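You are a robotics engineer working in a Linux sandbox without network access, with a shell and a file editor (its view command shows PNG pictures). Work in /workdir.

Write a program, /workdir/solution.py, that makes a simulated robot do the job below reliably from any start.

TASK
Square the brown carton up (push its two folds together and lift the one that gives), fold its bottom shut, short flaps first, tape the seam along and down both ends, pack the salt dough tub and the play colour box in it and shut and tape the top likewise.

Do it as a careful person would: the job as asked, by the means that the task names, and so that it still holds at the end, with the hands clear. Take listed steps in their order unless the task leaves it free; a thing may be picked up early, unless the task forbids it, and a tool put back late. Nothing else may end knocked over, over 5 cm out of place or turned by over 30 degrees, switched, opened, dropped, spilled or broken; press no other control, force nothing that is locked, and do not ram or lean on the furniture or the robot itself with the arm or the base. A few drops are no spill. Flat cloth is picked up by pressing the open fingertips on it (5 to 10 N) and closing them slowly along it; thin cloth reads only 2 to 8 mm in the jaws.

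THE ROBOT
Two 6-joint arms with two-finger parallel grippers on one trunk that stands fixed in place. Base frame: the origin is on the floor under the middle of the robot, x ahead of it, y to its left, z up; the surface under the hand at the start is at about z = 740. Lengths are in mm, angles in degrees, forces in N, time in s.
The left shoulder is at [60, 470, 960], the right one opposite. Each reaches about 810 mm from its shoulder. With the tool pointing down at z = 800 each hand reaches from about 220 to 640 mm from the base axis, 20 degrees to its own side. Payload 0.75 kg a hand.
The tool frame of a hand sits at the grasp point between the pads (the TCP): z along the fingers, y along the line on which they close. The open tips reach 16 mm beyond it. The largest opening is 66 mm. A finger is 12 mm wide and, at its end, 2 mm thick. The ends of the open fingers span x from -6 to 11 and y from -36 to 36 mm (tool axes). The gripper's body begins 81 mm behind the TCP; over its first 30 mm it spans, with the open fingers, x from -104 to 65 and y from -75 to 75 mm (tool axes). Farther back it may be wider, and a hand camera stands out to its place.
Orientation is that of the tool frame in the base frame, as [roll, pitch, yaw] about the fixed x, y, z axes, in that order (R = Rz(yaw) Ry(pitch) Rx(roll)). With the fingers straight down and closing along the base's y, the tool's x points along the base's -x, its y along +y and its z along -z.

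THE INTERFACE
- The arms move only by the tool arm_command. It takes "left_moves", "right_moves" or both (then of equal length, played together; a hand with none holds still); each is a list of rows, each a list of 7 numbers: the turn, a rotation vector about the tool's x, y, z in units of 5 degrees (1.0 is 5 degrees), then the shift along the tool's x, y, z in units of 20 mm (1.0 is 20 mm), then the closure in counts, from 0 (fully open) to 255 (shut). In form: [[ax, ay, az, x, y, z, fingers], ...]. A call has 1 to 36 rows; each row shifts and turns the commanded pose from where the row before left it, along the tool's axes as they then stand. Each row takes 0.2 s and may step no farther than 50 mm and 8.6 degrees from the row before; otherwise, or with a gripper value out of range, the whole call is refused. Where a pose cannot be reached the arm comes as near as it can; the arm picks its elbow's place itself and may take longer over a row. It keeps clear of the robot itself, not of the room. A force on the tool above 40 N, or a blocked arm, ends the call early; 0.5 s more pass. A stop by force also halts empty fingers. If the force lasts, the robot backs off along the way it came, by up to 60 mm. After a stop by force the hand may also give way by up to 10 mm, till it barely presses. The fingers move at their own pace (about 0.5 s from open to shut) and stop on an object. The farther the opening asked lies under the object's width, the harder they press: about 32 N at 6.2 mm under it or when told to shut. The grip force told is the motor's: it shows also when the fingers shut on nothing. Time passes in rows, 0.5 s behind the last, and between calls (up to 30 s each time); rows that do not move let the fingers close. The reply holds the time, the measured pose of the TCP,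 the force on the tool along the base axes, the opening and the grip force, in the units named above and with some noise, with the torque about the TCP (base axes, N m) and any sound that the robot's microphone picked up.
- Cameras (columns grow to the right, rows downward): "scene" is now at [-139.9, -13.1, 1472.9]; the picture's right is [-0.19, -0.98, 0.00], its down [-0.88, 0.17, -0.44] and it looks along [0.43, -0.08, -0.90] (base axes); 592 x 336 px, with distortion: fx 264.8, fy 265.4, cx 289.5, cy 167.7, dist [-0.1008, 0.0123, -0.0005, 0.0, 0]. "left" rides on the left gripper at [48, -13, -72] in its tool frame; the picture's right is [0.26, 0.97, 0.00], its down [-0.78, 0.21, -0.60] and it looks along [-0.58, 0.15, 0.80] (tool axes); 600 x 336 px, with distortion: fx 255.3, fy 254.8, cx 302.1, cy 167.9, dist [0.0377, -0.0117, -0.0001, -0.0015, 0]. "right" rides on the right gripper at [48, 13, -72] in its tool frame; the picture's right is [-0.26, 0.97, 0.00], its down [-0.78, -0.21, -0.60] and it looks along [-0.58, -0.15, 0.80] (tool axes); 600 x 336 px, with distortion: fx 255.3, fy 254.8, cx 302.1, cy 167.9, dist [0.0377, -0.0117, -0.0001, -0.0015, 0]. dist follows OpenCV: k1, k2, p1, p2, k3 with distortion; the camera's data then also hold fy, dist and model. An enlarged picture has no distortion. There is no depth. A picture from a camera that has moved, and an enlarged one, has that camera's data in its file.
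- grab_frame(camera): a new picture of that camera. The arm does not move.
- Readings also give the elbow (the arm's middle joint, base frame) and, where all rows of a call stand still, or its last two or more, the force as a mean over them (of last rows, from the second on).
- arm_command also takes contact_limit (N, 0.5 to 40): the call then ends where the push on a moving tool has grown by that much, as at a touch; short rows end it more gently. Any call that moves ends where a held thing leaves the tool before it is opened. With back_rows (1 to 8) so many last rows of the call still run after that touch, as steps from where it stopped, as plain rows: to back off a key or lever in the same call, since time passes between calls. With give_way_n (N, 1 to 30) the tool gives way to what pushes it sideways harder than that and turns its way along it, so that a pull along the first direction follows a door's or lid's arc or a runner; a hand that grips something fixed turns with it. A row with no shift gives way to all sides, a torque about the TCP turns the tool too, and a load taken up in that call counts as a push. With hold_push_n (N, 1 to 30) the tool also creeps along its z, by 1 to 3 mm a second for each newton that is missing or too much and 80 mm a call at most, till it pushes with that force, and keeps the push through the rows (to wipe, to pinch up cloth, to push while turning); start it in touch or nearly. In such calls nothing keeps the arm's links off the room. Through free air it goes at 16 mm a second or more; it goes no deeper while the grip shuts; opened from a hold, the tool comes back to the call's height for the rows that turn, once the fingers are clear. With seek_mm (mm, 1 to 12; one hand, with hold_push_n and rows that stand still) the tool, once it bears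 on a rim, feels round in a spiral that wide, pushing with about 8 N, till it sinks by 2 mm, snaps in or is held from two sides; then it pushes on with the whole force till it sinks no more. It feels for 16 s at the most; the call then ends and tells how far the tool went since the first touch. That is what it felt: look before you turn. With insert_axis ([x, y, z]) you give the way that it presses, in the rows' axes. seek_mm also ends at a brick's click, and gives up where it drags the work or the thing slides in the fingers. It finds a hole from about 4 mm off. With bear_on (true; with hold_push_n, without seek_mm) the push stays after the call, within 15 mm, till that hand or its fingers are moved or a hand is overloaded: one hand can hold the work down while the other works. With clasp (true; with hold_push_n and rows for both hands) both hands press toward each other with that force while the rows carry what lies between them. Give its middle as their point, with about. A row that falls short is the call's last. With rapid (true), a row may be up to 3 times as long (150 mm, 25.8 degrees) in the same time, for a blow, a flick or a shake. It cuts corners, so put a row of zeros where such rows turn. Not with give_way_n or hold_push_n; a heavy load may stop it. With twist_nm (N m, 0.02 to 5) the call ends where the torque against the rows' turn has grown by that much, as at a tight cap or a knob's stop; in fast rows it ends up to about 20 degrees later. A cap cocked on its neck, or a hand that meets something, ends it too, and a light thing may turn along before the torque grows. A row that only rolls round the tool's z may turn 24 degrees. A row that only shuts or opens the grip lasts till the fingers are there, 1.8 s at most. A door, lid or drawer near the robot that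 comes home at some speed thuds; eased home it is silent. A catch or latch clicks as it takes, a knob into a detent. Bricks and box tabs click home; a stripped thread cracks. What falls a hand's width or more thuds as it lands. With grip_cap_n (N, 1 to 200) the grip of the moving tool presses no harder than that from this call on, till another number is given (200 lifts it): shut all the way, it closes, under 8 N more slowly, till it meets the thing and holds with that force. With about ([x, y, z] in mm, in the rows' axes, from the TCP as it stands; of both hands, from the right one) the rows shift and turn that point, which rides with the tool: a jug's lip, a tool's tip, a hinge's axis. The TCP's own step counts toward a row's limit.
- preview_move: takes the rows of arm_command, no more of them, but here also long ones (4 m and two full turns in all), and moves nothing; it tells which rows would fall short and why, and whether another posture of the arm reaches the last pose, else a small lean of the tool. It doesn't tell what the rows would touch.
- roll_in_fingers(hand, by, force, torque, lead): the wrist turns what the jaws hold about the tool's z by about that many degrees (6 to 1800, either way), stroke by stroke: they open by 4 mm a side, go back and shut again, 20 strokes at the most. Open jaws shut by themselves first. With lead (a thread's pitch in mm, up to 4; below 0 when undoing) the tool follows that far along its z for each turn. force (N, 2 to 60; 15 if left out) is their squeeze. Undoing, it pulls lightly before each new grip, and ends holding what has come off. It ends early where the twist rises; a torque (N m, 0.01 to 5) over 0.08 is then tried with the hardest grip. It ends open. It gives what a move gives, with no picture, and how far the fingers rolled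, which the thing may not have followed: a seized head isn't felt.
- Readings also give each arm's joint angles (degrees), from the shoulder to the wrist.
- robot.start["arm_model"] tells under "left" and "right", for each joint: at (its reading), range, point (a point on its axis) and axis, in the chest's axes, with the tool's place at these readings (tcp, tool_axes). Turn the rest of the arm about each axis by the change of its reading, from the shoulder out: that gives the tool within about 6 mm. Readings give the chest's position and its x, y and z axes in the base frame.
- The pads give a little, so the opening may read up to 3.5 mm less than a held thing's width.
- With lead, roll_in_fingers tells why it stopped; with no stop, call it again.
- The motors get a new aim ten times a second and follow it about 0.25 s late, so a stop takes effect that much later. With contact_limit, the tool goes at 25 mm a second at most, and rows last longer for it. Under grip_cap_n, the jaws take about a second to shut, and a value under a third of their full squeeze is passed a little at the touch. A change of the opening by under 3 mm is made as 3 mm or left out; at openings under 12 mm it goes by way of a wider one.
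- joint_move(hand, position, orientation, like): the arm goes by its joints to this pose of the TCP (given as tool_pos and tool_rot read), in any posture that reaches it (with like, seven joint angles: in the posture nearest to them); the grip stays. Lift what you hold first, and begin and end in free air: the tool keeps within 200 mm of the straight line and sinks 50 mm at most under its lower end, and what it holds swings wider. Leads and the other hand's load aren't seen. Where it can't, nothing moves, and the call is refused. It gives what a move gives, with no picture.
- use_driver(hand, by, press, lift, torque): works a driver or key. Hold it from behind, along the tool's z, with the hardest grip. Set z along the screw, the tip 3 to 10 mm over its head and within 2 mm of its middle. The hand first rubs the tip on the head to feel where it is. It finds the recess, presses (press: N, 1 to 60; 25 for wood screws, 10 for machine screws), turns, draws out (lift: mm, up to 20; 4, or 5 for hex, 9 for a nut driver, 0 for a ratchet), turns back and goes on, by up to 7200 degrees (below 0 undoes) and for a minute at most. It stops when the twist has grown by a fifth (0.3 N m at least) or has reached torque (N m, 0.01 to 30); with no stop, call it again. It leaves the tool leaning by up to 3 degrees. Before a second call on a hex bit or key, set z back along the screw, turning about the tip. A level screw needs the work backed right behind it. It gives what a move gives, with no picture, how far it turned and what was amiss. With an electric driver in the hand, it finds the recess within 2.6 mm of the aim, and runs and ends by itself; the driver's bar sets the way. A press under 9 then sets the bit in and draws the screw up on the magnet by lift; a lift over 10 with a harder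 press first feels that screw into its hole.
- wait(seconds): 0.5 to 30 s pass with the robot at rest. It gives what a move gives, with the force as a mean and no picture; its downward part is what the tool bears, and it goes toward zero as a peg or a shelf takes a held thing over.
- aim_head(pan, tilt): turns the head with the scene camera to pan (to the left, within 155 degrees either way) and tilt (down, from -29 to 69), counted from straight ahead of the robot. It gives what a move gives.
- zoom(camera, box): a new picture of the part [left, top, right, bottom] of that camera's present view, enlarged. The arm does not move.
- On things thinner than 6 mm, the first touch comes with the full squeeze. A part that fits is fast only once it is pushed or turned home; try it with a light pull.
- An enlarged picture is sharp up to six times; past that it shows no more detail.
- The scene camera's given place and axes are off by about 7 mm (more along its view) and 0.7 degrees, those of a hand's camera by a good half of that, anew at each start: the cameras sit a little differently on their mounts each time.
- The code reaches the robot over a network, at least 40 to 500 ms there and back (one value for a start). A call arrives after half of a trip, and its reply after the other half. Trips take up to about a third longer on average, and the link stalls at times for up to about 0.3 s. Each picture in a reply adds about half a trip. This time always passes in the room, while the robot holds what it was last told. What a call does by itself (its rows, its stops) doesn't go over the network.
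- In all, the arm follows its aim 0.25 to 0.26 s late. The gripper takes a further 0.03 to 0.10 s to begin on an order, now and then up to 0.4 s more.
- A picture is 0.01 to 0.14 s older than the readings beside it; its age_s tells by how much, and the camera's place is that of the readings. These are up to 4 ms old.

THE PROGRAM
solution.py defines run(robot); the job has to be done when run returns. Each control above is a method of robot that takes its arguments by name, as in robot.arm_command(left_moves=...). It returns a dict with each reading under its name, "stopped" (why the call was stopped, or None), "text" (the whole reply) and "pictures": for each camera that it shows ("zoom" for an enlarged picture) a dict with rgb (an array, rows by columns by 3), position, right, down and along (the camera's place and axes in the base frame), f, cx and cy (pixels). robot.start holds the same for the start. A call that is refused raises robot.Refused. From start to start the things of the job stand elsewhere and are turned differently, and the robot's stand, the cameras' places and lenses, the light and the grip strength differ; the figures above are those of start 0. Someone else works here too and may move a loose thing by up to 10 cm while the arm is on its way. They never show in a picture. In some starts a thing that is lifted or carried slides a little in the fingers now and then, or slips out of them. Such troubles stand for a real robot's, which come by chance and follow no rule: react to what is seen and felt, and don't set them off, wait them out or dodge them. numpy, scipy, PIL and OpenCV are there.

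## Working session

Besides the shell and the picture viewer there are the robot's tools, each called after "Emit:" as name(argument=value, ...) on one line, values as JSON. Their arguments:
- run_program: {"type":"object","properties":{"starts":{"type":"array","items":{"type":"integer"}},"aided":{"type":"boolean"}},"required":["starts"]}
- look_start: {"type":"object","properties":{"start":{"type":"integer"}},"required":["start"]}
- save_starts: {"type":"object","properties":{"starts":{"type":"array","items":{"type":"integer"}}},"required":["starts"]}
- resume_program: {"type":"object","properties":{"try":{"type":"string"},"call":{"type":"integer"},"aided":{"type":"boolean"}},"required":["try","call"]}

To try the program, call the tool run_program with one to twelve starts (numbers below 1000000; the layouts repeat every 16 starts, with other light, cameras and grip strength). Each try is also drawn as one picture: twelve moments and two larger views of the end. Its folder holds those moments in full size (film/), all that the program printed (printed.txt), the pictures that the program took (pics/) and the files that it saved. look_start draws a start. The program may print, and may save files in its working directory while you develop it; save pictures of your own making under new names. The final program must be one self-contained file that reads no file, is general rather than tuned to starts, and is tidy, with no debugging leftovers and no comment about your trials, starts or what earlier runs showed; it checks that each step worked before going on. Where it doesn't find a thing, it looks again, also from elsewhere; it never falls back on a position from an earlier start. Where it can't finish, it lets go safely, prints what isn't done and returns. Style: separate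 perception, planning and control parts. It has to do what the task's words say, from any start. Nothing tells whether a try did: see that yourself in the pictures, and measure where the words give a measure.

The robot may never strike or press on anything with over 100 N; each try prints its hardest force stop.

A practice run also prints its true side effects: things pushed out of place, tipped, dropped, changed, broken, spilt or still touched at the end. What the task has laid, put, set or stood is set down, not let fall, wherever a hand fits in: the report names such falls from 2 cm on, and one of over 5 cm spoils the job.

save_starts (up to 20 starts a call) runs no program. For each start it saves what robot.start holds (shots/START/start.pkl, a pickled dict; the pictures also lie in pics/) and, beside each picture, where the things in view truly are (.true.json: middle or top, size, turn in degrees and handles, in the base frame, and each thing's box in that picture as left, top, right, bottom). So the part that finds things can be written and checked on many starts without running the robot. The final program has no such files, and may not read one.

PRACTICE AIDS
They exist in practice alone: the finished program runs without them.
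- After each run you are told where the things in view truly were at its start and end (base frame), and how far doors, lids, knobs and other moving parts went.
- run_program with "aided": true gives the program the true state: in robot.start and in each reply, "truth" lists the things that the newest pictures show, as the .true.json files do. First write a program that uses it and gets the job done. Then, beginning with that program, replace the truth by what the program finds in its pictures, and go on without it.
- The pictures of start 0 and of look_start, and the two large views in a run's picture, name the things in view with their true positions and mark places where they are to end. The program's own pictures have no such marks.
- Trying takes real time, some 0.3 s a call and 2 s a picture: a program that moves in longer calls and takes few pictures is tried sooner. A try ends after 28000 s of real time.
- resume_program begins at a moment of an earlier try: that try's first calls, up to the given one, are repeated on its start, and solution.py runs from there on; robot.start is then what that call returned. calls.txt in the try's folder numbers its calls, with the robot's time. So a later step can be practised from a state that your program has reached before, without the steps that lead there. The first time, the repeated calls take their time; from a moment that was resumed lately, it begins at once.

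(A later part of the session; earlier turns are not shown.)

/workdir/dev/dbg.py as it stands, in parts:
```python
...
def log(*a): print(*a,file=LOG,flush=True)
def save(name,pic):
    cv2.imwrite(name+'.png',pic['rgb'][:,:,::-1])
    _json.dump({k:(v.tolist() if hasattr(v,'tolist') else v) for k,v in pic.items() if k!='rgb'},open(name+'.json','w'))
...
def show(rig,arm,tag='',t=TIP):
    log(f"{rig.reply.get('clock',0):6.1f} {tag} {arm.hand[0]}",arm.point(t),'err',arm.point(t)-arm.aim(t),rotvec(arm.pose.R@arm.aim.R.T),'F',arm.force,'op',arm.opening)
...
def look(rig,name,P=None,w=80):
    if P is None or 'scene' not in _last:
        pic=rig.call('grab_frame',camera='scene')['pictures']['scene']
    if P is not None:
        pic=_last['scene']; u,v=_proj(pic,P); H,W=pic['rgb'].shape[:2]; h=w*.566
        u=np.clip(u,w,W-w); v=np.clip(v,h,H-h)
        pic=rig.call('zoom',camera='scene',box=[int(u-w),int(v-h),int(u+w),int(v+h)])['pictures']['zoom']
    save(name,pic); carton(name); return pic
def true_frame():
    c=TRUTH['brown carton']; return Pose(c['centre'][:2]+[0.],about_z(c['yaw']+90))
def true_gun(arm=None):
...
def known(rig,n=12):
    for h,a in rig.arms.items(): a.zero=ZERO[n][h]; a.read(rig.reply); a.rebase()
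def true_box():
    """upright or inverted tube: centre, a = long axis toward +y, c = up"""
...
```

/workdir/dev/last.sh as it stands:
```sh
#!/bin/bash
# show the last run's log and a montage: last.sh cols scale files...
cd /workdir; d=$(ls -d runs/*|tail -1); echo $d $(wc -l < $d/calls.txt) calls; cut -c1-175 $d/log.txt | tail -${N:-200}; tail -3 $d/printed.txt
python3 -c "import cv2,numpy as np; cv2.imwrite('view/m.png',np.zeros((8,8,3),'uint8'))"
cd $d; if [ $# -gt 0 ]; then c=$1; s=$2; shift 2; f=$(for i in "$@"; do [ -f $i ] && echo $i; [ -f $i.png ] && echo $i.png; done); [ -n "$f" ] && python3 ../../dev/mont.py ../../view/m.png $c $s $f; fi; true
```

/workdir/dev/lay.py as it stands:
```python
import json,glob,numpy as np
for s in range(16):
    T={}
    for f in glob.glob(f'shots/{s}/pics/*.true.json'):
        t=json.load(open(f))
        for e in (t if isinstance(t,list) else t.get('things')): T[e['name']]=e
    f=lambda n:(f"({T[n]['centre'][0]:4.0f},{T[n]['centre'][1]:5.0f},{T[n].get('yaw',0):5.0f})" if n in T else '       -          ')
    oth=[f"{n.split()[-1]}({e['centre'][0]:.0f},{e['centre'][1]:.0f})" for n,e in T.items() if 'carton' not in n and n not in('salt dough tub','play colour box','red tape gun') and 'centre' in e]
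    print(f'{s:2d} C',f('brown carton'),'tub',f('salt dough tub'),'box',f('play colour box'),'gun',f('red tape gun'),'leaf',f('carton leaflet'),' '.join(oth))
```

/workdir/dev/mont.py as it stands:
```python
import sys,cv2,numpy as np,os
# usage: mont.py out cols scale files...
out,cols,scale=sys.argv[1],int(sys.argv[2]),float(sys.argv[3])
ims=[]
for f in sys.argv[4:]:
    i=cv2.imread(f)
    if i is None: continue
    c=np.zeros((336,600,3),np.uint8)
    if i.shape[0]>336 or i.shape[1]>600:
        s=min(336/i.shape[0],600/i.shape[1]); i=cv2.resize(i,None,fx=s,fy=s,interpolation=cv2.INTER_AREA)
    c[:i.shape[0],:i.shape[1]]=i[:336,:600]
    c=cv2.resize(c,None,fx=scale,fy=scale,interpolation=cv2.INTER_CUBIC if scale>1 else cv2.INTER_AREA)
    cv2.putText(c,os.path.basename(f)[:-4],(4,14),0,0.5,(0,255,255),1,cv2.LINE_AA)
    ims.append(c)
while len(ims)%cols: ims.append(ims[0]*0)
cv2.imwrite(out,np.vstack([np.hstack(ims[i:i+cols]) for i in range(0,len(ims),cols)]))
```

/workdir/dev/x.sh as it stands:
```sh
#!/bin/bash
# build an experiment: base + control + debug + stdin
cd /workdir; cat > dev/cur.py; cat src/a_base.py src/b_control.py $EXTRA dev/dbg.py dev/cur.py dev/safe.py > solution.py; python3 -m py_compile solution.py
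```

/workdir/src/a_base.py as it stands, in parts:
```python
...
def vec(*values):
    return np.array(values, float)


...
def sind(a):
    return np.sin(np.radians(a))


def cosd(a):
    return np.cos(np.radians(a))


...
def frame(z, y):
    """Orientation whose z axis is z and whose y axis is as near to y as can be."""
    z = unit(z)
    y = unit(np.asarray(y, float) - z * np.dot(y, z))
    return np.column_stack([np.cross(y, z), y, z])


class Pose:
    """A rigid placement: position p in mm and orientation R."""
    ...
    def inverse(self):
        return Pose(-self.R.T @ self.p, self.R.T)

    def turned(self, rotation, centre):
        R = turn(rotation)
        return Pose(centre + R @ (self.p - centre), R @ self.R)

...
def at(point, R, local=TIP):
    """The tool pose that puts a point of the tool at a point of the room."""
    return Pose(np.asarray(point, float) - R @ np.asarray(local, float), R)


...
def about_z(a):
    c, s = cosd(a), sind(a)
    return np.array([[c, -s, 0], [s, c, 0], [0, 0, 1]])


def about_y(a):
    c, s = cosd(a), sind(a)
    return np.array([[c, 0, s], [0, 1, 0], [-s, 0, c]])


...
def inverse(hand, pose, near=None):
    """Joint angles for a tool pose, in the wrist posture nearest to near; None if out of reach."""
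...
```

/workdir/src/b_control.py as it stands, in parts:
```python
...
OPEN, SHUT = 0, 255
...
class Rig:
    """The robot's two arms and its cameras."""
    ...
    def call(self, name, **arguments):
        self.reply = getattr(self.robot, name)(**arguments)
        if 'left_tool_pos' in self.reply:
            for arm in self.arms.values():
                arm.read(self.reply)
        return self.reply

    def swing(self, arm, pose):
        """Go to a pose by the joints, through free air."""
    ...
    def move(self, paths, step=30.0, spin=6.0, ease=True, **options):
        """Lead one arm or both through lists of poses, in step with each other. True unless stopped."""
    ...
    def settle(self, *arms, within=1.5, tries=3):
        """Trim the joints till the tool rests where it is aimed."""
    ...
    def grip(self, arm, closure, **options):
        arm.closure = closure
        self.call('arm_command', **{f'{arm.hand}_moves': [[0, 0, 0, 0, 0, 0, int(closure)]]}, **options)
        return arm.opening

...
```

```bash
cd /workdir; cat dev/cur.py; ls runs | tail -20
```

```text
def run(robot):
    rig=Rig(robot); L,R=rig.left,rig.right; known(rig)
    rig.move({R:R.aim+vec(-30,-150,40)})
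    look(rig,'s0'); B=true_box(); log(B.p,B.R[:,0]); c=B.p+40*Z
    L.closure=R.closure=SHUT
    hz=B.p[2]+45-B.p[2]
    def pose(a,ang,r=50,tilt=None):
        s=1 if a is L else -1
        t=np.interp(ang,(0,90,135),(55,25,15)) if tilt is None else tilt
        z=B.R@vec(-s*sind(t),0,-cosd(t))
        p=B(s*(100-r*sind(ang)+3.5*cosd(ang)),0,45+r*cosd(ang)+3.5*sind(ang))
        return at(p,frame(z,-B.R[:,1]*s*(-1 if a is R else 1)*1.0) if 0 else frame(z,B.R[:,0]))
    for a in (L,R): log(inverse(a.hand,pose(a,0)),inverse(a.hand,pose(a,90)))
    rig.move({a:pose(a,-25)+60*Z for a in (L,R)}); rig.move({a:pose(a,-15) for a in (L,R)}); rig.settle(L,R); look(rig,'a',c,100)
    def fold(a0,a1):
        n=max(1,int(abs(a1-a0)/10)); rig.move({a:[pose(a,x) for x in np.linspace(a0,a1,n+1)[1:]] for a in (L,R)},step=10)
    fold(-15,45); show(rig,L,'45'); show(rig,R,'45'); look(rig,'b',c,100)
    fold(45,90); show(rig,L,'90'); show(rig,R,'90'); look(rig,'c',c,100)
    fold(90,10); look(rig,'d',c,100)
    fold(10,135); show(rig,L,'135'); show(rig,R,'135'); look(rig,'e',c,100)
    rig.call('wait',seconds=10); look(rig,'f',c,100)
    fold(135,30); look(rig,'g',c,100); rig.call('wait',seconds=20); look(rig,'h',c,100)
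031_start12
032_start12
033_start12
034_start12
035_start12
036_start12
037_start12
038_start12
039_start25
039_start41
039_start9
040_start9
041_start25
041_start41
041_start57
042_start12
042_start4
043_start12
043_start9
044_start12
```

```bash
cd /workdir; for r in 038 029; do f=$(ls -d runs/${r}_*|head -1)/solution.py; echo "## $f"; awk '/^def run\(robot\)/{p=1} p' $f | head -50; done; cat dev/safe.py; python3 dev/lay.py | head -40
```

```text
## runs/038_start12/solution.py
def run(robot):
    rig=Rig(robot); L,R=rig.left,rig.right
    look(rig,'s0'); C=true_frame(); L.rebase(); R.rebase()
    c=C(0,0,813.5)
    R.closure=OPEN
    rig.move({L:L.aim+vec(0,200,40),R:R.aim+vec(0,-20,60)})
    def tool(pitch):
        z=about_z(25)@X; Rg=frame(z,Z)
        if Rg[1,0]>0: Rg=frame(z,-Z)
        return C.R@about_y(pitch)@Rg
    hinge=C(-49,0,885)
    g0=at(C(-87,-15,885),tool(0)); g=at(C(-87,-15,887),tool(18)); z=g.R[:,2]
    log(inverse('right',g))
    rig.swing(R,g-z*60+90*Z)
    rig.move({R:g-z*50}); rig.settle(R); look(rig,'a',c,100)
    rig.move({R:g},step=10); show(rig,R,'in'); look(rig,'b',c,100)
    rig.grip(R,SHUT); rig.grip(R,SHUT); show(rig,R,'grip'); look(rig,'c',c,100)
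    edge=C(119,0,740)
    for k,a in enumerate((15,30,50,70,90)):
        p=g0.turned(C.R@vec(0,a,0),edge)+vec(-np.interp(a,(0,20,50,90),(0,40,150,235)),-a*.9,3)
        log(inverse('right',p),p.p)
        rig.move({R:p},step=12,spin=4); show(rig,R,f'a{a}'); look(rig,f'e{k}',c+40*Z,110)
    rig.grip(R,150); look(rig,'f',c+40*Z,110)
    rig.move({R:R.aim-R.aim.R[:,2]*70}); look(rig,'g',c+40*Z,110)
    for k,v in TRUTH.items():
        if 'carton' in k: log(k,v.get('centre'),v.get('now'))
## runs/029_start11/solution.py
def run(robot):
    rig=Rig(robot); L,R=rig.left,rig.right
    R.push=vec(0,0,4.5); R.rebase()
    rig.call('aim_head',pan=-15,tilt=55); look(rig,'s0'); G=gunlog(R)
    H=R.pose.inverse()*G   # gun in tool
    def tool(p,lean,tau=180):
        s=vec(cosd(tau),sind(tau),0); X_=-Z*cosd(lean)-s*sind(lean); Y_=-s*cosd(lean)+Z*sind(lean)
        Rg=np.column_stack([X_,Y_,np.cross(X_,Y_)])
        return at(p,Rg,vec(141.5,-50.5,0))*H.inverse()
    rl=H(141.5,-50.5,0)
    rig.move({R:tool((440,-165,820),0)},step=20); look(rig,'a',(400,-165,780),60); gunlog(R); log(R.q)
    rig.move({R:tool((440,-165,760),0)},step=10)
    rig.press(R,(0,0,-5)); show(rig,R,f'press',rl); look(rig,f'p',(400,-165,780),60); gunlog(R)
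    for j in range(3):
        rig.move({R:R.aim-35*X},step=9); show(rig,R,f'roll',rl); look(rig,f'r{j}',(400,-165,780),60); gunlog(R)
    R.push=vec(0,0,4.5)
    rig.move({R:R.aim+25*Z},step=9); show(rig,R,f'lift',rl); look(rig,f'l',(400,-165,780),60)

_run=run
def run(robot):
    import traceback
    try: _run(robot)
    except Exception as e:
        tb=traceback.extract_tb(e.__traceback__)
        log('CRASH',repr(e)[:300],[(f.name,f.lineno) for f in tb if f.filename.endswith('solution.py')][1:])
 0 C ( 472,  -96,  -92) tub ( 300,   72,  142) box ( 466,  128, -179) gun ( 436, -430,    5) leaf        -           die(328,350) cap(423,350) piston(528,345)
 1 C ( 351, -128, -100) tub ( 336,   49,  167) box ( 486,  142,  160) gun        -           leaf ( 599, -149,  -92) cap(373,300) die(278,300) piston(478,295)
 2 C        -           tub ( 374,  152, -129) box ( 578,  174,   20) gun        -           leaf        -           dish(378,740) pin(493,745) block(493,745) lever(506,825) stand(536,615) die(388,490)
 3 C        -           tub ( 433,   96,  100) box ( 479,  200,   19) gun        -           leaf        -           pin(443,695) block(443,695) dish(328,690) lever(456,775) stand(485,565) die(338,440)
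 4 C ( 405,   51,  -97) tub ( 414,  315,  116) box ( 372,  217,   -7) gun        -           leaf ( 625,  -40, -101) cap(373,450) die(278,450) piston(478,445)
 5 C ( 506, -174,  -85) tub ( 336,   -3,  124) box ( 523,  153,  -84) gun ( 487, -513,   -3) leaf        -           die(328,300) cap(423,300) piston(528,295)
 6 C ( 364,   16,  -81) tub ( 613,  196,   31) box ( 430,  217,   10) gun        -           leaf        -           die(378,350) cap(473,350) die(388,440) piston(578,345)
 7 C        -           tub ( 358,  201,  104) box ( 471,  241,  -55) gun ( 527, -363,   17) leaf ( 729,   11,  -78) die(378,450)
 8 C ( 482,  -61,  -67) tub ( 392,  213,  165) box ( 493,  262,   35) gun ( 517, -432,   -4) leaf        -           die(378,350) cap(473,350) die(388,440)
 9 C        -           tub ( 347,  111,  157) box ( 456,   36, -143) gun        -           leaf ( 645, -233,  -90) cap(373,250) die(278,250) piston(478,245) knob(383,340) die(288,340)
10 C ( 365,  -69, -111) tub ( 327,  167,  158) box ( 461,  174,   99) gun        -           leaf        -           piston(478,395) cap(373,400) die(278,400) barrel(488,485)
11 C ( 403, -195,  -90) tub ( 414,   79,   88) box ( 519,  -40, -175) gun ( 442, -571,   10) leaf        -           die(328,250) cap(423,250) piston(528,245)
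12 C ( 403,    5,  -90) tub ( 442,  196,   13) box ( 466,  296,  -91) gun ( 442, -371,   10) leaf        -           cap(423,450) piston(528,445) die(328,450)
13 C        -           tub ( 321,   33,  117) box ( 523,   30,   80) gun        -           leaf        -           pin(443,645) block(443,645) dish(328,640) lever(456,725) stand(486,515)
14 C        -           tub ( 338,   45, -177) box ( 340,  219,  -21) gun ( 469, -436,   -1) leaf        -           die(328,350) cap(423,350) piston(528,345) die(338,440)
15 C        -           tub ( 492,   74,  126) box ( 373,  150, -126) gun ( 473, -427,   20) leaf        -           die(378,350) cap(473,350) piston(578,345) die(388,440)
```

View /workdir/start0/pics/000_scene.png

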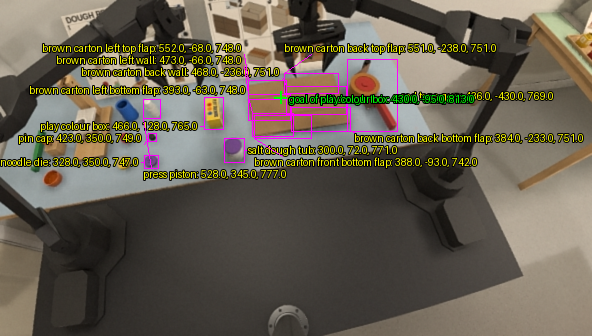

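```bash
cd /workdir; dev/x.sh <<'EOF'
def run(robot):
    rig=Rig(robot); L,R=rig.left,rig.right; known(rig)
    look(rig,'s0'); C=true_frame()
    c=C(0,0,813.5)
    R.closure=OPEN
    rig.move({L:L.aim+vec(0,200,40),R:R.aim+vec(0,-20,60)})
    def tool(pitch):
        z=about_z(25)@X; Rg=frame(z,Z)
        if Rg[1,0]>0: Rg=frame(z,-Z)
        return C.R@about_y(pitch)@Rg
    g=at(C(-87,-15,885),tool(18)); z=g.R[:,2]
    rig.swing(R,g-z*60+90*Z)
    rig.move({R:g-z*50}); rig.settle(R)
    rig.move({R:g},step=10); show(rig,R,'in')
    rig.grip(R,SHUT); rig.grip(R,SHUT); show(rig,R,'grip')
    g0=at(C(-87,-15,885),tool(0))
    edge=C(119,0,740)
    K=Pose(c,C.R@np.column_stack([Y,-Z,-X])); H=K.inverse()*g0
    path=[g0.turned(C.R@vec(0,a,0),edge)+vec(-np.interp(a,(0,20,50,90),(0,40,150,235)),-a*.9,3+a*.1) for a in (15,30,50,70,90)]
    rig.move({R:path},step=12,spin=4); look(rig,'e',c+40*Z,110)
    W=Pose((355,-70,859),about_z(125))
    rig.move({R:W*H+12*Z},step=12,spin=4); rig.settle(R); show(rig,R,'over'); look(rig,'f',W.p,110)
    rig.move({R:W*H},step=4); show(rig,R,'down'); look(rig,'g',W.p,110)
    rig.grip(R,150); rig.move({R:R.aim-R.aim.R[:,2]*80}); look(rig,'h',W.p,110)
    B=true_box(); log(B.p,B.R[:,0]); c=B.p+40*Z
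    L.closure=R.closure=SHUT
    def pose(a,ang,r=50):
        s=1 if a is L else -1
        t=np.interp(ang,(0,90,135),(45,25,15))
        z=B.R@vec(-s*sind(t),0,-cosd(t))
        p=B(s*(100-r*sind(ang)+3.5*cosd(ang)),0,45+r*cosd(ang)+3.5*sind(ang))
        return at(p,frame(z,B.R[:,0]))
    for a in (L,R): log(inverse(a.hand,pose(a,0)),inverse(a.hand,pose(a,90)))
    rig.move({a:pose(a,-25)+90*Z for a in (L,R)}); rig.move({a:pose(a,-15) for a in (L,R)}); rig.settle(L,R); look(rig,'i',c,100)
    def fold(a0,a1):
        n=max(1,int(abs(a1-a0)/10)); rig.move({a:[pose(a,x) for x in np.linspace(a0,a1,n+1)[1:]] for a in (L,R)},step=10)
    fold(-15,150); show(rig,L,'150'); show(rig,R,'150'); look(rig,'j',c,100)
    rig.call('wait',seconds=5)
    fold(150,60); rig.move({a:a.aim+80*Z for a in (L,R)}); look(rig,'k',c,100)
EOF
```

```text
(no output)
```

Emit:
resume_program(try="034_start12", call=99, aided=true)

```text
start 12: the program ran to its end; ended at 297 s after 29 calls; force stops 0; side effects: none; picture: runs/045_start12/film.png
truly, at the start (base frame, mm): brown carton middle [403.0, 5.0, 742.0], turned -90.0 degrees; salt dough tub middle [442.0, 196.0, 771.0], turned 13.0 degrees; brown carton inside top [361.0, 5.0, 813.0], turned -90.0 degrees; play colour box middle [466.0, 296.0, 765.0], turned -91.0 degrees; brown carton back bottom flap middle [319.0, -135.0, 751.0], turned to 0.0 degrees (shut 90.0, open 0.0); brown carton back wall middle [403.0, -135.0, 751.0], turned to 178.0 degrees (shut 90.0, open 0.0); brown carton front bottom flap middle [319.0, 5.0, 742.0], turned to 0.0 degrees (shut 90.0, open 0.0); brown carton left bottom flap middle [323.0, 35.0, 748.0], turned to 0.0 degrees (shut 90.0, open 0.0); brown carton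 back top flap middle [487.0, -135.0, 751.0], turned to 0.0 degrees (shut 90.0, open 0.0); brown carton left wall middle [403.0, 35.0, 748.0], turned to 2.0 degrees (shut 90.0, open 0.0); brown carton front top flap middle [487.0, 5.0, 742.0], turned to 0.0 degrees (shut 90.0, open 0.0); brown carton left top flap middle [483.0, 35.0, 748.0], turned to 0.0 degrees (shut 90.0, open 0.0); pin cap middle [423.0, 450.0, 749.0], turned 90.0 degrees; press piston middle [528.0, 445.0, 777.0], turned 90.0 degrees; noodle die middle [328.0, 450.0, 747.0], turned 90.0 degrees; red tape gun middle [442.0, -371.0, 769.0], turned 10.0 degrees
truly, at the end (base frame, mm): brown carton middle [291.0, -106.0, 859.0], turned -54.0 degrees; salt dough tub middle [301.0, 340.0, 771.0], turned 13.0 degrees; brown carton inside top [350.0, -64.0, 901.0], turned -54.0 degrees; play colour box middle [466.0, 296.0, 765.0], turned -91.0 degrees; brown carton right bottom flap middle [389.0, -119.0, 909.0], turned to 81.5 degrees (shut 90.0, open 0.0); brown carton left bottom flap middle [311.0, -11.0, 909.0], turned to 80.2 degrees (shut 90.0, open 0.0); brown carton back bottom flap middle [409.0, -24.0, 943.0], turned to 0.3 degrees (shut 90.0, open 0.0); brown carton front bottom flap middle [291.0, -106.0, 943.0], turned to 0.4 degrees (shut 90.0, open 0.0); brown carton right wall middle [410.0, -147.0, 859.0], turned to 89.2 degrees (shut 90.0, open 0.0); brown carton left wall middle [291.0, 18.0, 859.0], turned to 89.2 degrees (shut 90.0, open 0.0); brown carton back wall middle [409.0, -24.0, 859.0], turned to 90.8 degrees (shut 90.0, open 0.0); brown carton right top flap middle [409.0, -148.0, 779.0], turned to 0.0 degrees (shut 90.0, open 0.0); brown carton left top flap middle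 [291.0, 18.0, 779.0], turned to -0.0 degrees (shut 90.0, open 0.0); brown carton back top flap middle [409.0, -24.0, 775.0], turned to 0.3 degrees (shut 90.0, open 0.0); brown carton front top flap middle [292.0, -105.0, 775.0], turned to 1.2 degrees (shut 90.0, open 0.0); red tape gun middle [442.0, -371.0, 769.0], turned 10.0 degrees
truly, parts that move: brown carton back bottom flap turns from 90 (shut) to 0 (open) degrees: 0 at the start, -9.5 to 0.3 on the way, 0.3 at the end; brown carton back wall turns from 90 (shut) to 0 (open) degrees: 178 at the start, 86.5 to 178 on the way, 90.8 at the end; brown carton front bottom flap turns from 90 (shut) to 0 (open) degrees: 0 at the start, 0 to 0.4 on the way, 0.4 at the end; brown carton left bottom flap turns from 90 (shut) to 0 (open) degrees: 0 at the start, 0 to 136 on the way, 80.2 at the end; brown carton back top flap turns from 90 (shut) to 0 (open) degrees: 0 at the start, 0 to 0.3 on the way, 0.3 at the end; brown carton left wall turns from 90 (shut) to 0 (open) degrees: 2 at the start, 2 to 93.5 on the way, 89.2 at the end; brown carton front top flap turns from 90 (shut) to 0 (open) degrees: 0 at the start, 0 to 1.3 on the way, 1.2 at the end; brown carton left top flap turns from 90 (shut) to 0 (open) degrees: 0 at the start, 0 to 0 on the way, -0 at the end
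```

```bash
cd /workdir; dev/last.sh 3 0.7 e f h i j k | sed 's/[a-z]*f=-\?0 \?//g'
```

```text
runs/045_start12 128 calls
   T s0 ([400.0, 18.0, 742.0], -90.0, 0) bw=87 lw=93 rw=93
 261.5 in r [313.9   3.3 886.5] err [0.9 0.3 1.5] [-0.1 -0.3  0. ] F [-2.3 -6.9  3.6] op 66.0
 263.4 grip r [315.3   7.1 891.6] err [2.3 4.1 6.6] [-0.3 -1.4  0.6] F [-1.4 -2.8  2.3] op 3.6
   T e ([287.0, -57.0, 864.0], -89.0, 88) bbf=-1 bw=91 ftf=1 lw=89 rw=89
 272.3 over r [422.6 -41.  958.3] err [0.4 0.3 0.3] [-0.   0.3 -0.2] F [-13.1 -13.   -5.5] op 2.4
   T f ([293.0, -104.0, 863.0], -55.0, 88) bbf=-1 bw=92 ftf=1 lw=88 rw=88
 273.6 down r [424.7 -41.1 948.7] err [2.5 0.1 2.7] [ 0.4  0.  -0.3] F [11.6  8.7  9.5] op 2.4
   T g ([292.0, -104.0, 859.0], -55.0, 90) bw=92 ftf=1 lw=88 rw=88
   T h ([292.0, -104.0, 859.0], -55.0, 90) bw=92 ftf=1 lw=88 rw=88
[350.8 -62.8 859. ] [-0.6  0.8 -0. ]
[ -66.     6.1  112.9   25.6   18.2 -122.2] [ -63.3   25.9   83.8    4.9   45.7 -101. ]
[ 24.3  28.1  79.4  44.2  85.  -19.8] [38.1 26.9 82.1 26.4 71.5 -5.5]
   T i ([292.0, -104.0, 859.0], -55.0, 90) bw=92 ftf=1 lw=88 rw=88
 287.2 150 l [310.8  -9.8 871.1] err [ 1.3 -5.9  8.6] [-2.   0.2 -1. ] F [  7.2 -12.3   0.7] op 0.0
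 287.2 150 r [ 389.3 -115.   867.7] err [-2.7  6.8  5.3] [ 0.5 -0.2  0.3] F [0.1 4.  5.1] op 0.0
   T j ([292.0, -106.0, 859.0], -54.0, 90) bw=91 ftf=1 lbf=136 lw=89 rbf=137 rw=89
   T k ([291.0, -106.0, 859.0], -54.0, 90) bw=91 ftf=1 lbf=80 lw=89 rbf=82 rw=89
```

View /workdir/view/m.png

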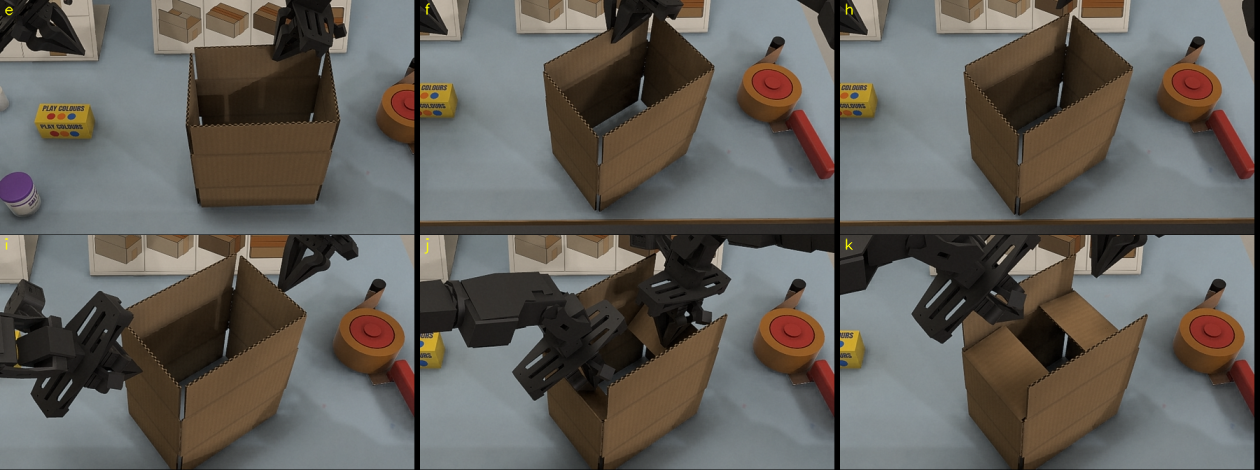

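```bash
cd /workdir; dev/x.sh <<'EOF'
def run(robot):
    rig=Rig(robot); L,R=rig.left,rig.right; known(rig)
    look(rig,'s0'); G=true_gun()
    look(rig,'a',G.p,55)
    R.closure=OPEN
    rig.move({R:R.aim+60*Z}); 
    for k,(p,zd) in enumerate([((40,110,150),(0.3,-0.5,-1)),((130,-60,130),(0,0.0,-1)),((60,-130,140),(0.3,0.8,-1))]):
        rig.move({R:at(G(p),frame(G.R@vec(*zd),G.R@Y))})
        pic=rig.call('grab_frame',camera='right')['pictures']['right']; save(f'h{k}',pic)
EOF
```

```text
(no output)
```

Emit:
resume_program(try="045_start12", call=128, aided=true)

```text
start 12: the program ran to its end; ended at 306 s after 9 calls; force stops 0; side effects: none; picture: runs/046_start12/film.png
truly, at the start (base frame, mm): brown carton middle [403.0, 5.0, 742.0], turned -90.0 degrees; salt dough tub middle [442.0, 196.0, 771.0], turned 13.0 degrees; brown carton inside top [361.0, 5.0, 813.0], turned -90.0 degrees; play colour box middle [466.0, 296.0, 765.0], turned -91.0 degrees; brown carton back bottom flap middle [319.0, -135.0, 751.0], turned to 0.0 degrees (shut 90.0, open 0.0); brown carton back wall middle [403.0, -135.0, 751.0], turned to 178.0 degrees (shut 90.0, open 0.0); brown carton front bottom flap middle [319.0, 5.0, 742.0], turned to 0.0 degrees (shut 90.0, open 0.0); brown carton left bottom flap middle [323.0, 35.0, 748.0], turned to 0.0 degrees (shut 90.0, open 0.0); brown carton back top flap middle [487.0, -135.0, 751.0], turned to 0.0 degrees (shut 90.0, open 0.0); brown carton left wall middle [403.0, 35.0, 748.0], turned to 2.0 degrees (shut 90.0, open 0.0); brown carton front top flap middle [487.0, 5.0, 742.0], turned to 0.0 degrees (shut 90.0, open 0.0); brown carton left top flap middle [483.0, 35.0, 748.0], turned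 to 0.0 degrees (shut 90.0, open 0.0); pin cap middle [423.0, 450.0, 749.0], turned 90.0 degrees; press piston middle [528.0, 445.0, 777.0], turned 90.0 degrees; noodle die middle [328.0, 450.0, 747.0], turned 90.0 degrees; red tape gun middle [442.0, -371.0, 769.0], turned 10.0 degrees
truly, at the end (base frame, mm): brown carton middle [291.0, -106.0, 859.0], turned -54.0 degrees; salt dough tub middle [301.0, 340.0, 771.0], turned 13.0 degrees; brown carton inside top [350.0, -64.0, 901.0], turned -54.0 degrees; play colour box middle [466.0, 296.0, 765.0], turned -91.0 degrees; brown carton left bottom flap middle [311.0, -11.0, 909.0], turned to 80.2 degrees (shut 90.0, open 0.0); brown carton front bottom flap middle [291.0, -106.0, 943.0], turned to 0.4 degrees (shut 90.0, open 0.0); brown carton back bottom flap middle [409.0, -24.0, 943.0], turned to 0.3 degrees (shut 90.0, open 0.0); brown carton left wall middle [291.0, 18.0, 859.0], turned to 89.2 degrees (shut 90.0, open 0.0); brown carton right bottom flap middle [389.0, -119.0, 909.0], turned to 81.5 degrees (shut 90.0, open 0.0); brown carton back wall middle [409.0, -24.0, 859.0], turned to 90.8 degrees (shut 90.0, open 0.0); red tape gun middle [442.0, -371.0, 769.0], turned 10.0 degrees; brown carton right wall middle [410.0, -147.0, 859.0], turned to 89.2 degrees (shut 90.0, open 0.0); brown carton left top flap middle [291.0, 18.0, 779.0], turned to -0.0 degrees (shut 90.0, open 0.0); brown carton front top flap middle [292.0, -105.0, 775.0], turned to 1.2 degrees (shut 90.0, open 0.0); brown carton back top flap middle [409.0, -24.0, 775.0], turned to 0.3 degrees (shut 90.0, open 0.0); brown carton right top flap middle [409.0, -148.0, 779.0], turned to 0.0 degrees (shut 90.0, open 0.0)
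truly, parts that move: brown carton back bottom flap turns from 90 (shut) to 0 (open) degrees: 0 at the start, -9.5 to 0.3 on the way, 0.3 at the end; brown carton back wall turns from 90 (shut) to 0 (open) degrees: 178 at the start, 86.5 to 178 on the way, 90.8 at the end; brown carton front bottom flap turns from 90 (shut) to 0 (open) degrees: 0 at the start, 0 to 0.4 on the way, 0.4 at the end; brown carton left bottom flap turns from 90 (shut) to 0 (open) degrees: 0 at the start, 0 to 136 on the way, 80.2 at the end; brown carton back top flap turns from 90 (shut) to 0 (open) degrees: 0 at the start, 0 to 0.3 on the way, 0.3 at the end; brown carton left wall turns from 90 (shut) to 0 (open) degrees: 2 at the start, 2 to 93.5 on the way, 89.2 at the end; brown carton front top flap turns from 90 (shut) to 0 (open) degrees: 0 at the start, 0 to 1.2 on the way, 1.2 at the end; brown carton left top flap turns from 90 (shut) to 0 (open) degrees: 0 at the start, 0 to 0 on the way, -0 at the end
```

```bash
cd /workdir; dev/last.sh 2 1 a h0 h1 h2 | sed 's/[a-z]*f=-\?0 \?//g'
```

```text
runs/046_start12 137 calls
   T s0 ([291.0, -106.0, 859.0], -54.0, 90) bw=91 ftf=1 lbf=80 lw=89 rbf=82 rw=89
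   T a ([291.0, -106.0, 859.0], -54.0, 90) bw=91 ftf=1 lbf=80 lw=89 rbf=82 rw=89
```

View /workdir/view/m.png

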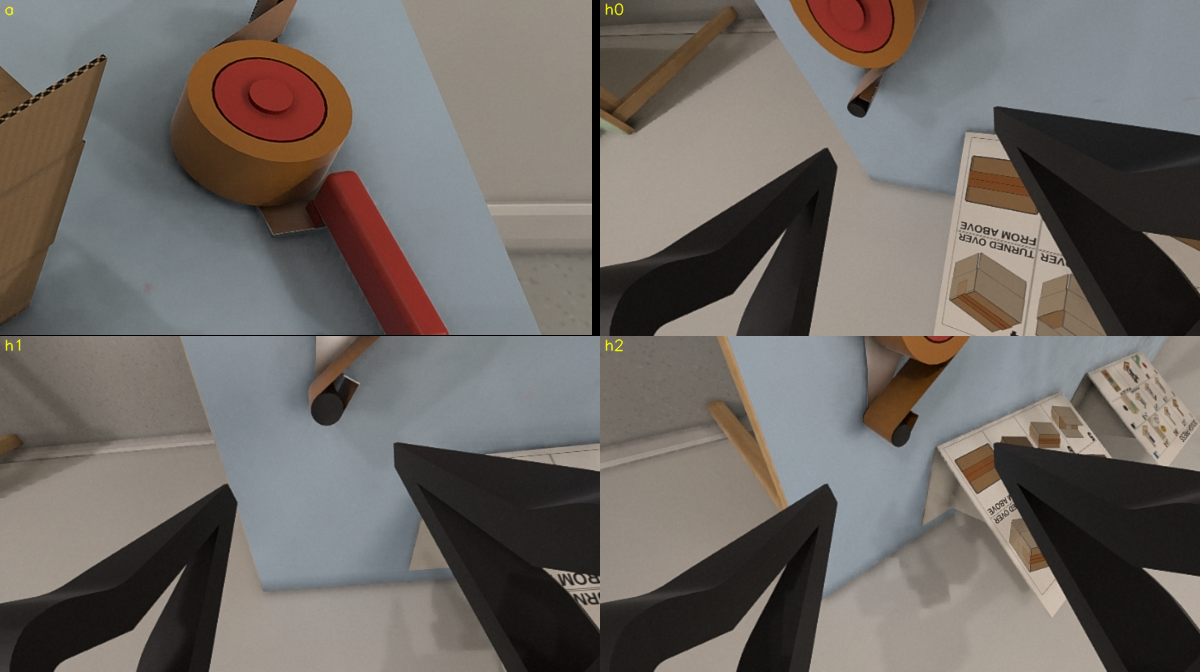

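```bash
cd /workdir; f=$(ls -d runs/028_*|head -1)/solution.py; awk '/^def run\(robot\)/{p=1} p' $f | head -24; dev/x.sh <<'EOF'
def run(robot):
    rig=Rig(robot); L,R=rig.left,rig.right; known(rig)
    look(rig,'s0'); B=true_box(); log(B.p,B.R[:,0]); c=B.p+40*Z
    a_,b_=B.R[:,0],B.R[:,1]
    L.closure=R.closure=SHUT
    RL=frame(-a_*sind(45)-Z*cosd(45),-b_); RR=frame(-b_*sind(50)-Z*cosd(50),a_)
    def pose(a,ang,r=48):
        s=-1 if a is L else 1
        off=3.5+(6*cosd(ang) if a is L else 0)
        p=B(22*-s,s*(70-r*sind(ang)+off*cosd(ang)),49+r*cosd(ang)+(off+3)*sind(ang))
        return at(p,RL if a is L else RR)
    for a in (L,R): log(inverse(a.hand,pose(a,-20)),inverse(a.hand,pose(a,90)))
    rig.move({a:pose(a,-25)+80*Z for a in (L,R)}); rig.move({a:pose(a,-20) for a in (L,R)}); rig.settle(L,R); look(rig,'a',c,100)
    def fold(a0,a1):
        n=max(1,int(abs(a1-a0)/10)); rig.move({a:[pose(a,x) for x in np.linspace(a0,a1,n+1)[1:]] for a in (L,R)},step=10)
    fold(-20,40); show(rig,L,'40'); show(rig,R,'40'); look(rig,'b',c,100)
    fold(40,80); show(rig,L,'80'); show(rig,R,'80'); look(rig,'c',c,100)
    R.push=vec(0,0,-8); rig.move({R:pose(R,90)}); show(rig,R,'90'); look(rig,'d',c,100)
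    for k in (1,2,3):
        L.closure=255-60*k; rig.move({L:L.aim+b_*22/3})
    show(rig,L,'open'); look(rig,'e',c,100)
    L.push=vec(0,0,-12); rig.move({L:at(B(22,0,55),RL)}); show(rig,L,'hold')
    R.push=vec(0,0,0); rig.move({R:R.aim+40*Z+b_*30}); look(rig,'f',c,100); show(rig,L,'hold')
EOF
```

```text
def run(robot):
    rig=Rig(robot); L,R=rig.left,rig.right
    rig.swing(L,Pose((330,250,1000),DOWN)); 
    rig.call('aim_head',pan=-25,tilt=50); look(rig,'s0')
    G=true_gun(); C=true_frame()
    Rg=G.R@about_z(180)@DOWN
    p=G(-50,-18,0)
    rig.swing(R,at(p+150*Z,Rg)); log(R.q)
    rig.grip(R,70)
    rig.move({R:at(p,Rg)}); rig.settle(R); show(rig,R,'at')
    rig.grip(R,SHUT); rig.grip(R,SHUT); show(rig,R,'gripped'); look(rig,'s1'); gunlog(R)
    piv=G(153,-18,-29)
    R.push=vec(0,0,2.5)
    for a in (20,40,55):
        q=piv+G.R@turn([0,a,0])@vec(-203,0,29)
        rig.move({R:at(q,Rg)},step=20); show(rig,R,f'a{a}'); look(rig,f'a{a}',G(50,0,100),110); gunlog(R)
    R.push=vec(0,0,4.5)
    rig.move({R:R.aim+70*Z}); show(rig,R,'up'); look(rig,'up',G(50,0,150),110); gunlog(R)
    q0=R.q[5]; T=R.aim(TIP); log(R.q)
    goal=vec(400,-260,1030)
    total=90-(180+TRUTH['red tape gun']['yaw']); total+=360*(q0>0)
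    rig.move({R:[at(T+(goal-T)*s,about_z(total*s)@Rg) for s in np.linspace(0,1,12)[1:]]},spin=8); log(R.q)
    look(rig,'yaw',goal-100*Z,110); gunlog(R)
    for t in (20,32,45):
```

Emit:
resume_program(try="045_start12", call=128, aided=true)

```text
start 12: the program ran to its end; ended at 315 s after 20 calls; force stops 0; side effects: parcel back bottom is still touched; picture: runs/047_start12/film.png
truly, at the start (base frame, mm): brown carton middle [403.0, 5.0, 742.0], turned -90.0 degrees; salt dough tub middle [442.0, 196.0, 771.0], turned 13.0 degrees; brown carton inside top [361.0, 5.0, 813.0], turned -90.0 degrees; play colour box middle [466.0, 296.0, 765.0], turned -91.0 degrees; brown carton back bottom flap middle [319.0, -135.0, 751.0], turned to 0.0 degrees (shut 90.0, open 0.0); brown carton back wall middle [403.0, -135.0, 751.0], turned to 178.0 degrees (shut 90.0, open 0.0); brown carton front bottom flap middle [319.0, 5.0, 742.0], turned to 0.0 degrees (shut 90.0, open 0.0); brown carton left bottom flap middle [323.0, 35.0, 748.0], turned to 0.0 degrees (shut 90.0, open 0.0); brown carton back top flap middle [487.0, -135.0, 751.0], turned to 0.0 degrees (shut 90.0, open 0.0); brown carton left wall middle [403.0, 35.0, 748.0], turned to 2.0 degrees (shut 90.0, open 0.0); brown carton front top flap middle [487.0, 5.0, 742.0], turned to 0.0 degrees (shut 90.0, open 0.0); brown carton left top flap middle [483.0, 35.0, 748.0], turned to 0.0 degrees (shut 90.0, open 0.0); pin cap middle [423.0, 450.0, 749.0], turned 90.0 degrees; press piston middle [528.0, 445.0, 777.0], turned 90.0 degrees; noodle die middle [328.0, 450.0, 747.0], turned 90.0 degrees; red tape gun middle [442.0, -371.0, 769.0], turned 10.0 degrees
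truly, at the end (base frame, mm): brown carton middle [356.0, -115.0, 859.0], turned -24.0 degrees; salt dough tub middle [301.0, 340.0, 771.0], turned 13.0 degrees; brown carton inside top [385.0, -49.0, 901.0], turned -24.0 degrees; play colour box middle [466.0, 296.0, 765.0], turned -91.0 degrees; brown carton left bottom flap middle [323.0, -21.0, 903.0], turned to 90.0 degrees (shut 90.0, open 0.0); brown carton front bottom flap middle [358.0, -111.0, 943.0], turned to 7.1 degrees (shut 90.0, open 0.0); brown carton back bottom flap middle [396.0, -14.0, 907.0], turned to 90.3 degrees (shut 90.0, open 0.0); brown carton left wall middle [290.0, -7.0, 859.0], turned to 91.6 degrees (shut 90.0, open 0.0); brown carton back wall middle [411.0, 18.0, 859.0], turned to 88.4 degrees (shut 90.0, open 0.0); brown carton right bottom flap middle [444.0, -76.0, 903.0], turned to 90.0 degrees (shut 90.0, open 0.0); brown carton left top flap middle [290.0, -7.0, 779.0], turned to -0.0 degrees (shut 90.0, open 0.0); brown carton right wall middle [477.0, -89.0, 859.0], turned to 91.6 degrees (shut 90.0, open 0.0); brown carton front top flap middle [356.0, -115.0, 775.0], turned to 0.1 degrees (shut 90.0, open 0.0); brown carton back top flap middle [409.0, 15.0, 775.0], turned to 5.2 degrees (shut 90.0, open 0.0); brown carton right top flap middle [477.0, -89.0, 779.0], turned to 0.0 degrees (shut 90.0, open 0.0); red tape gun middle [442.0, -371.0, 769.0], turned 10.0 degrees
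truly, parts that move: brown carton back bottom flap turns from 90 (shut) to 0 (open) degrees: 0 at the start, 0 to 90.3 on the way, 90.3 at the end; brown carton back wall turns from 90 (shut) to 0 (open) degrees: 178 at the start, 88.4 to 178 on the way, 88.4 at the end; brown carton front bottom flap turns from 90 (shut) to 0 (open) degrees: 0 at the start, 0 to 20.3 on the way, 7.1 at the end; brown carton left bottom flap turns from 90 (shut) to 0 (open) degrees: 0 at the start, 0 to 90 on the way, 90 at the end; brown carton back top flap turns from 90 (shut) to 0 (open) degrees: 0 at the start, 0 to 17.1 on the way, 5.2 at the end; brown carton left wall turns from 90 (shut) to 0 (open) degrees: 2 at the start, 2 to 91.6 on the way, 91.6 at the end; brown carton front top flap turns from 90 (shut) to 0 (open) degrees: 0 at the start, -8.3 to 1.4 on the way, 0.1 at the end; brown carton left top flap turns from 90 (shut) to 0 (open) degrees: 0 at the start, 0 to 0 on the way, -0 at the end
```

```bash
cd /workdir; dev/last.sh 3 0.7 a b c d e f | sed 's/[a-z]*f=-\?0 \?//g'
```

```text
runs/047_start12 148 calls
   T s0 ([291.0, -106.0, 859.0], -54.0, 90) bw=91 ftf=1 lbf=80 lw=89 rbf=82 rw=89
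[349.  -63.8 859. ] [-0.6  0.8 -0. ]
[-52.   19.   95.2  -4.   20.9   5.2] [-61.7  22.5  96.9  19.3  16.7 -24. ]
[ 68.1  -8.6 134.5 -71.1  25.5  91.2] [ 61.6   6.2 125.3 -85.9  19.4 102.7]
   T a ([291.0, -106.0, 859.0], -54.0, 90) bbf=1 bw=92 ftf=1 lbf=80 lw=88 rbf=81 rw=88
 306.4 40 l [394.6  -5.2 948.1] err [21.8 14.2 -3.8] [ 0.9 -0.3  2. ] F [4.5 5.7 7.1] op 0.0
 306.4 40 r [ 328.4 -107.6  950.5] err [ 0.3 -1.4  1.5] [ 0.  -0.2 -0.2] F [ -8.3 -11.2   3.5] op 0.0
   T b ([334.0, -127.0, 859.0], -34.0, 90) bbf=16 btf=2 bw=90 fbf=18 lbf=80 lw=90 rbf=81 rw=90
 307.9 80 l [409.1   4.8 939.2] err [53.9 37.  15.4] [ 0.6 -1.9  5.4] F [ 3.9 23.9 23.8] op 0.0
 307.9 80 r [ 346.5 -107.1  922.7] err [  3.4 -11.8  -0. ] [-0.5  0.2 -2. ] F [-17.4 -26.1  10.6] op 0.0
   T c ([347.0, -115.0, 858.0], -33.0, 91) bbf=22 btf=15 bw=90 fbf=20 ftf=-7 lbf=81 lw=90 rbf=82 rw=90
 309.1 90 r [ 345.5 -110.2  903.9] err [  1.3 -15.7 -10.6] [-1.7  1.  -1.6] F [-10.8 -16.8   8.8] op 0.0
   T d ([351.0, -114.0, 858.0], -33.0, 91) bbf=24 btf=17 bw=90 fbf=7 ftf=-8 lbf=82 lw=90 rbf=82 rw=90
   ! arm_command stopped in row 1 (left hand): the arm was blocked (hand on something outside); the commanded pose is now the measured one
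 312.4 open l [429.6  17.2 940.7] err [23.  16.6  2.1] [ 0.1 -0.8  2. ] F [4.2 8.8 0.9] op 45.6
   T e ([356.0, -117.0, 859.0], -32.0, 90) bbf=28 btf=7 bw=90 fbf=7 ftf=-5 lbf=83 lw=90 rbf=84 rw=90
 313.9 hold l [336.9 -46.5 913.4] err [ 0.8 -0.4 -0.6] [-0.2 -0.4 -0.4] F [-4.7  4.5  7.8] op 46.8
   T f ([356.0, -115.0, 859.0], -24.0, 90) bbf=90 btf=5 bw=88 fbf=7 lbf=90 lw=92 rbf=90 rw=92
   0.0 hold l [334.8 -47.7 913.3] err [-1.3 -1.6 -0.7] [-0.1 -0.6 -0.8] F [-1.2  5.6  8.9] op 46.8
```

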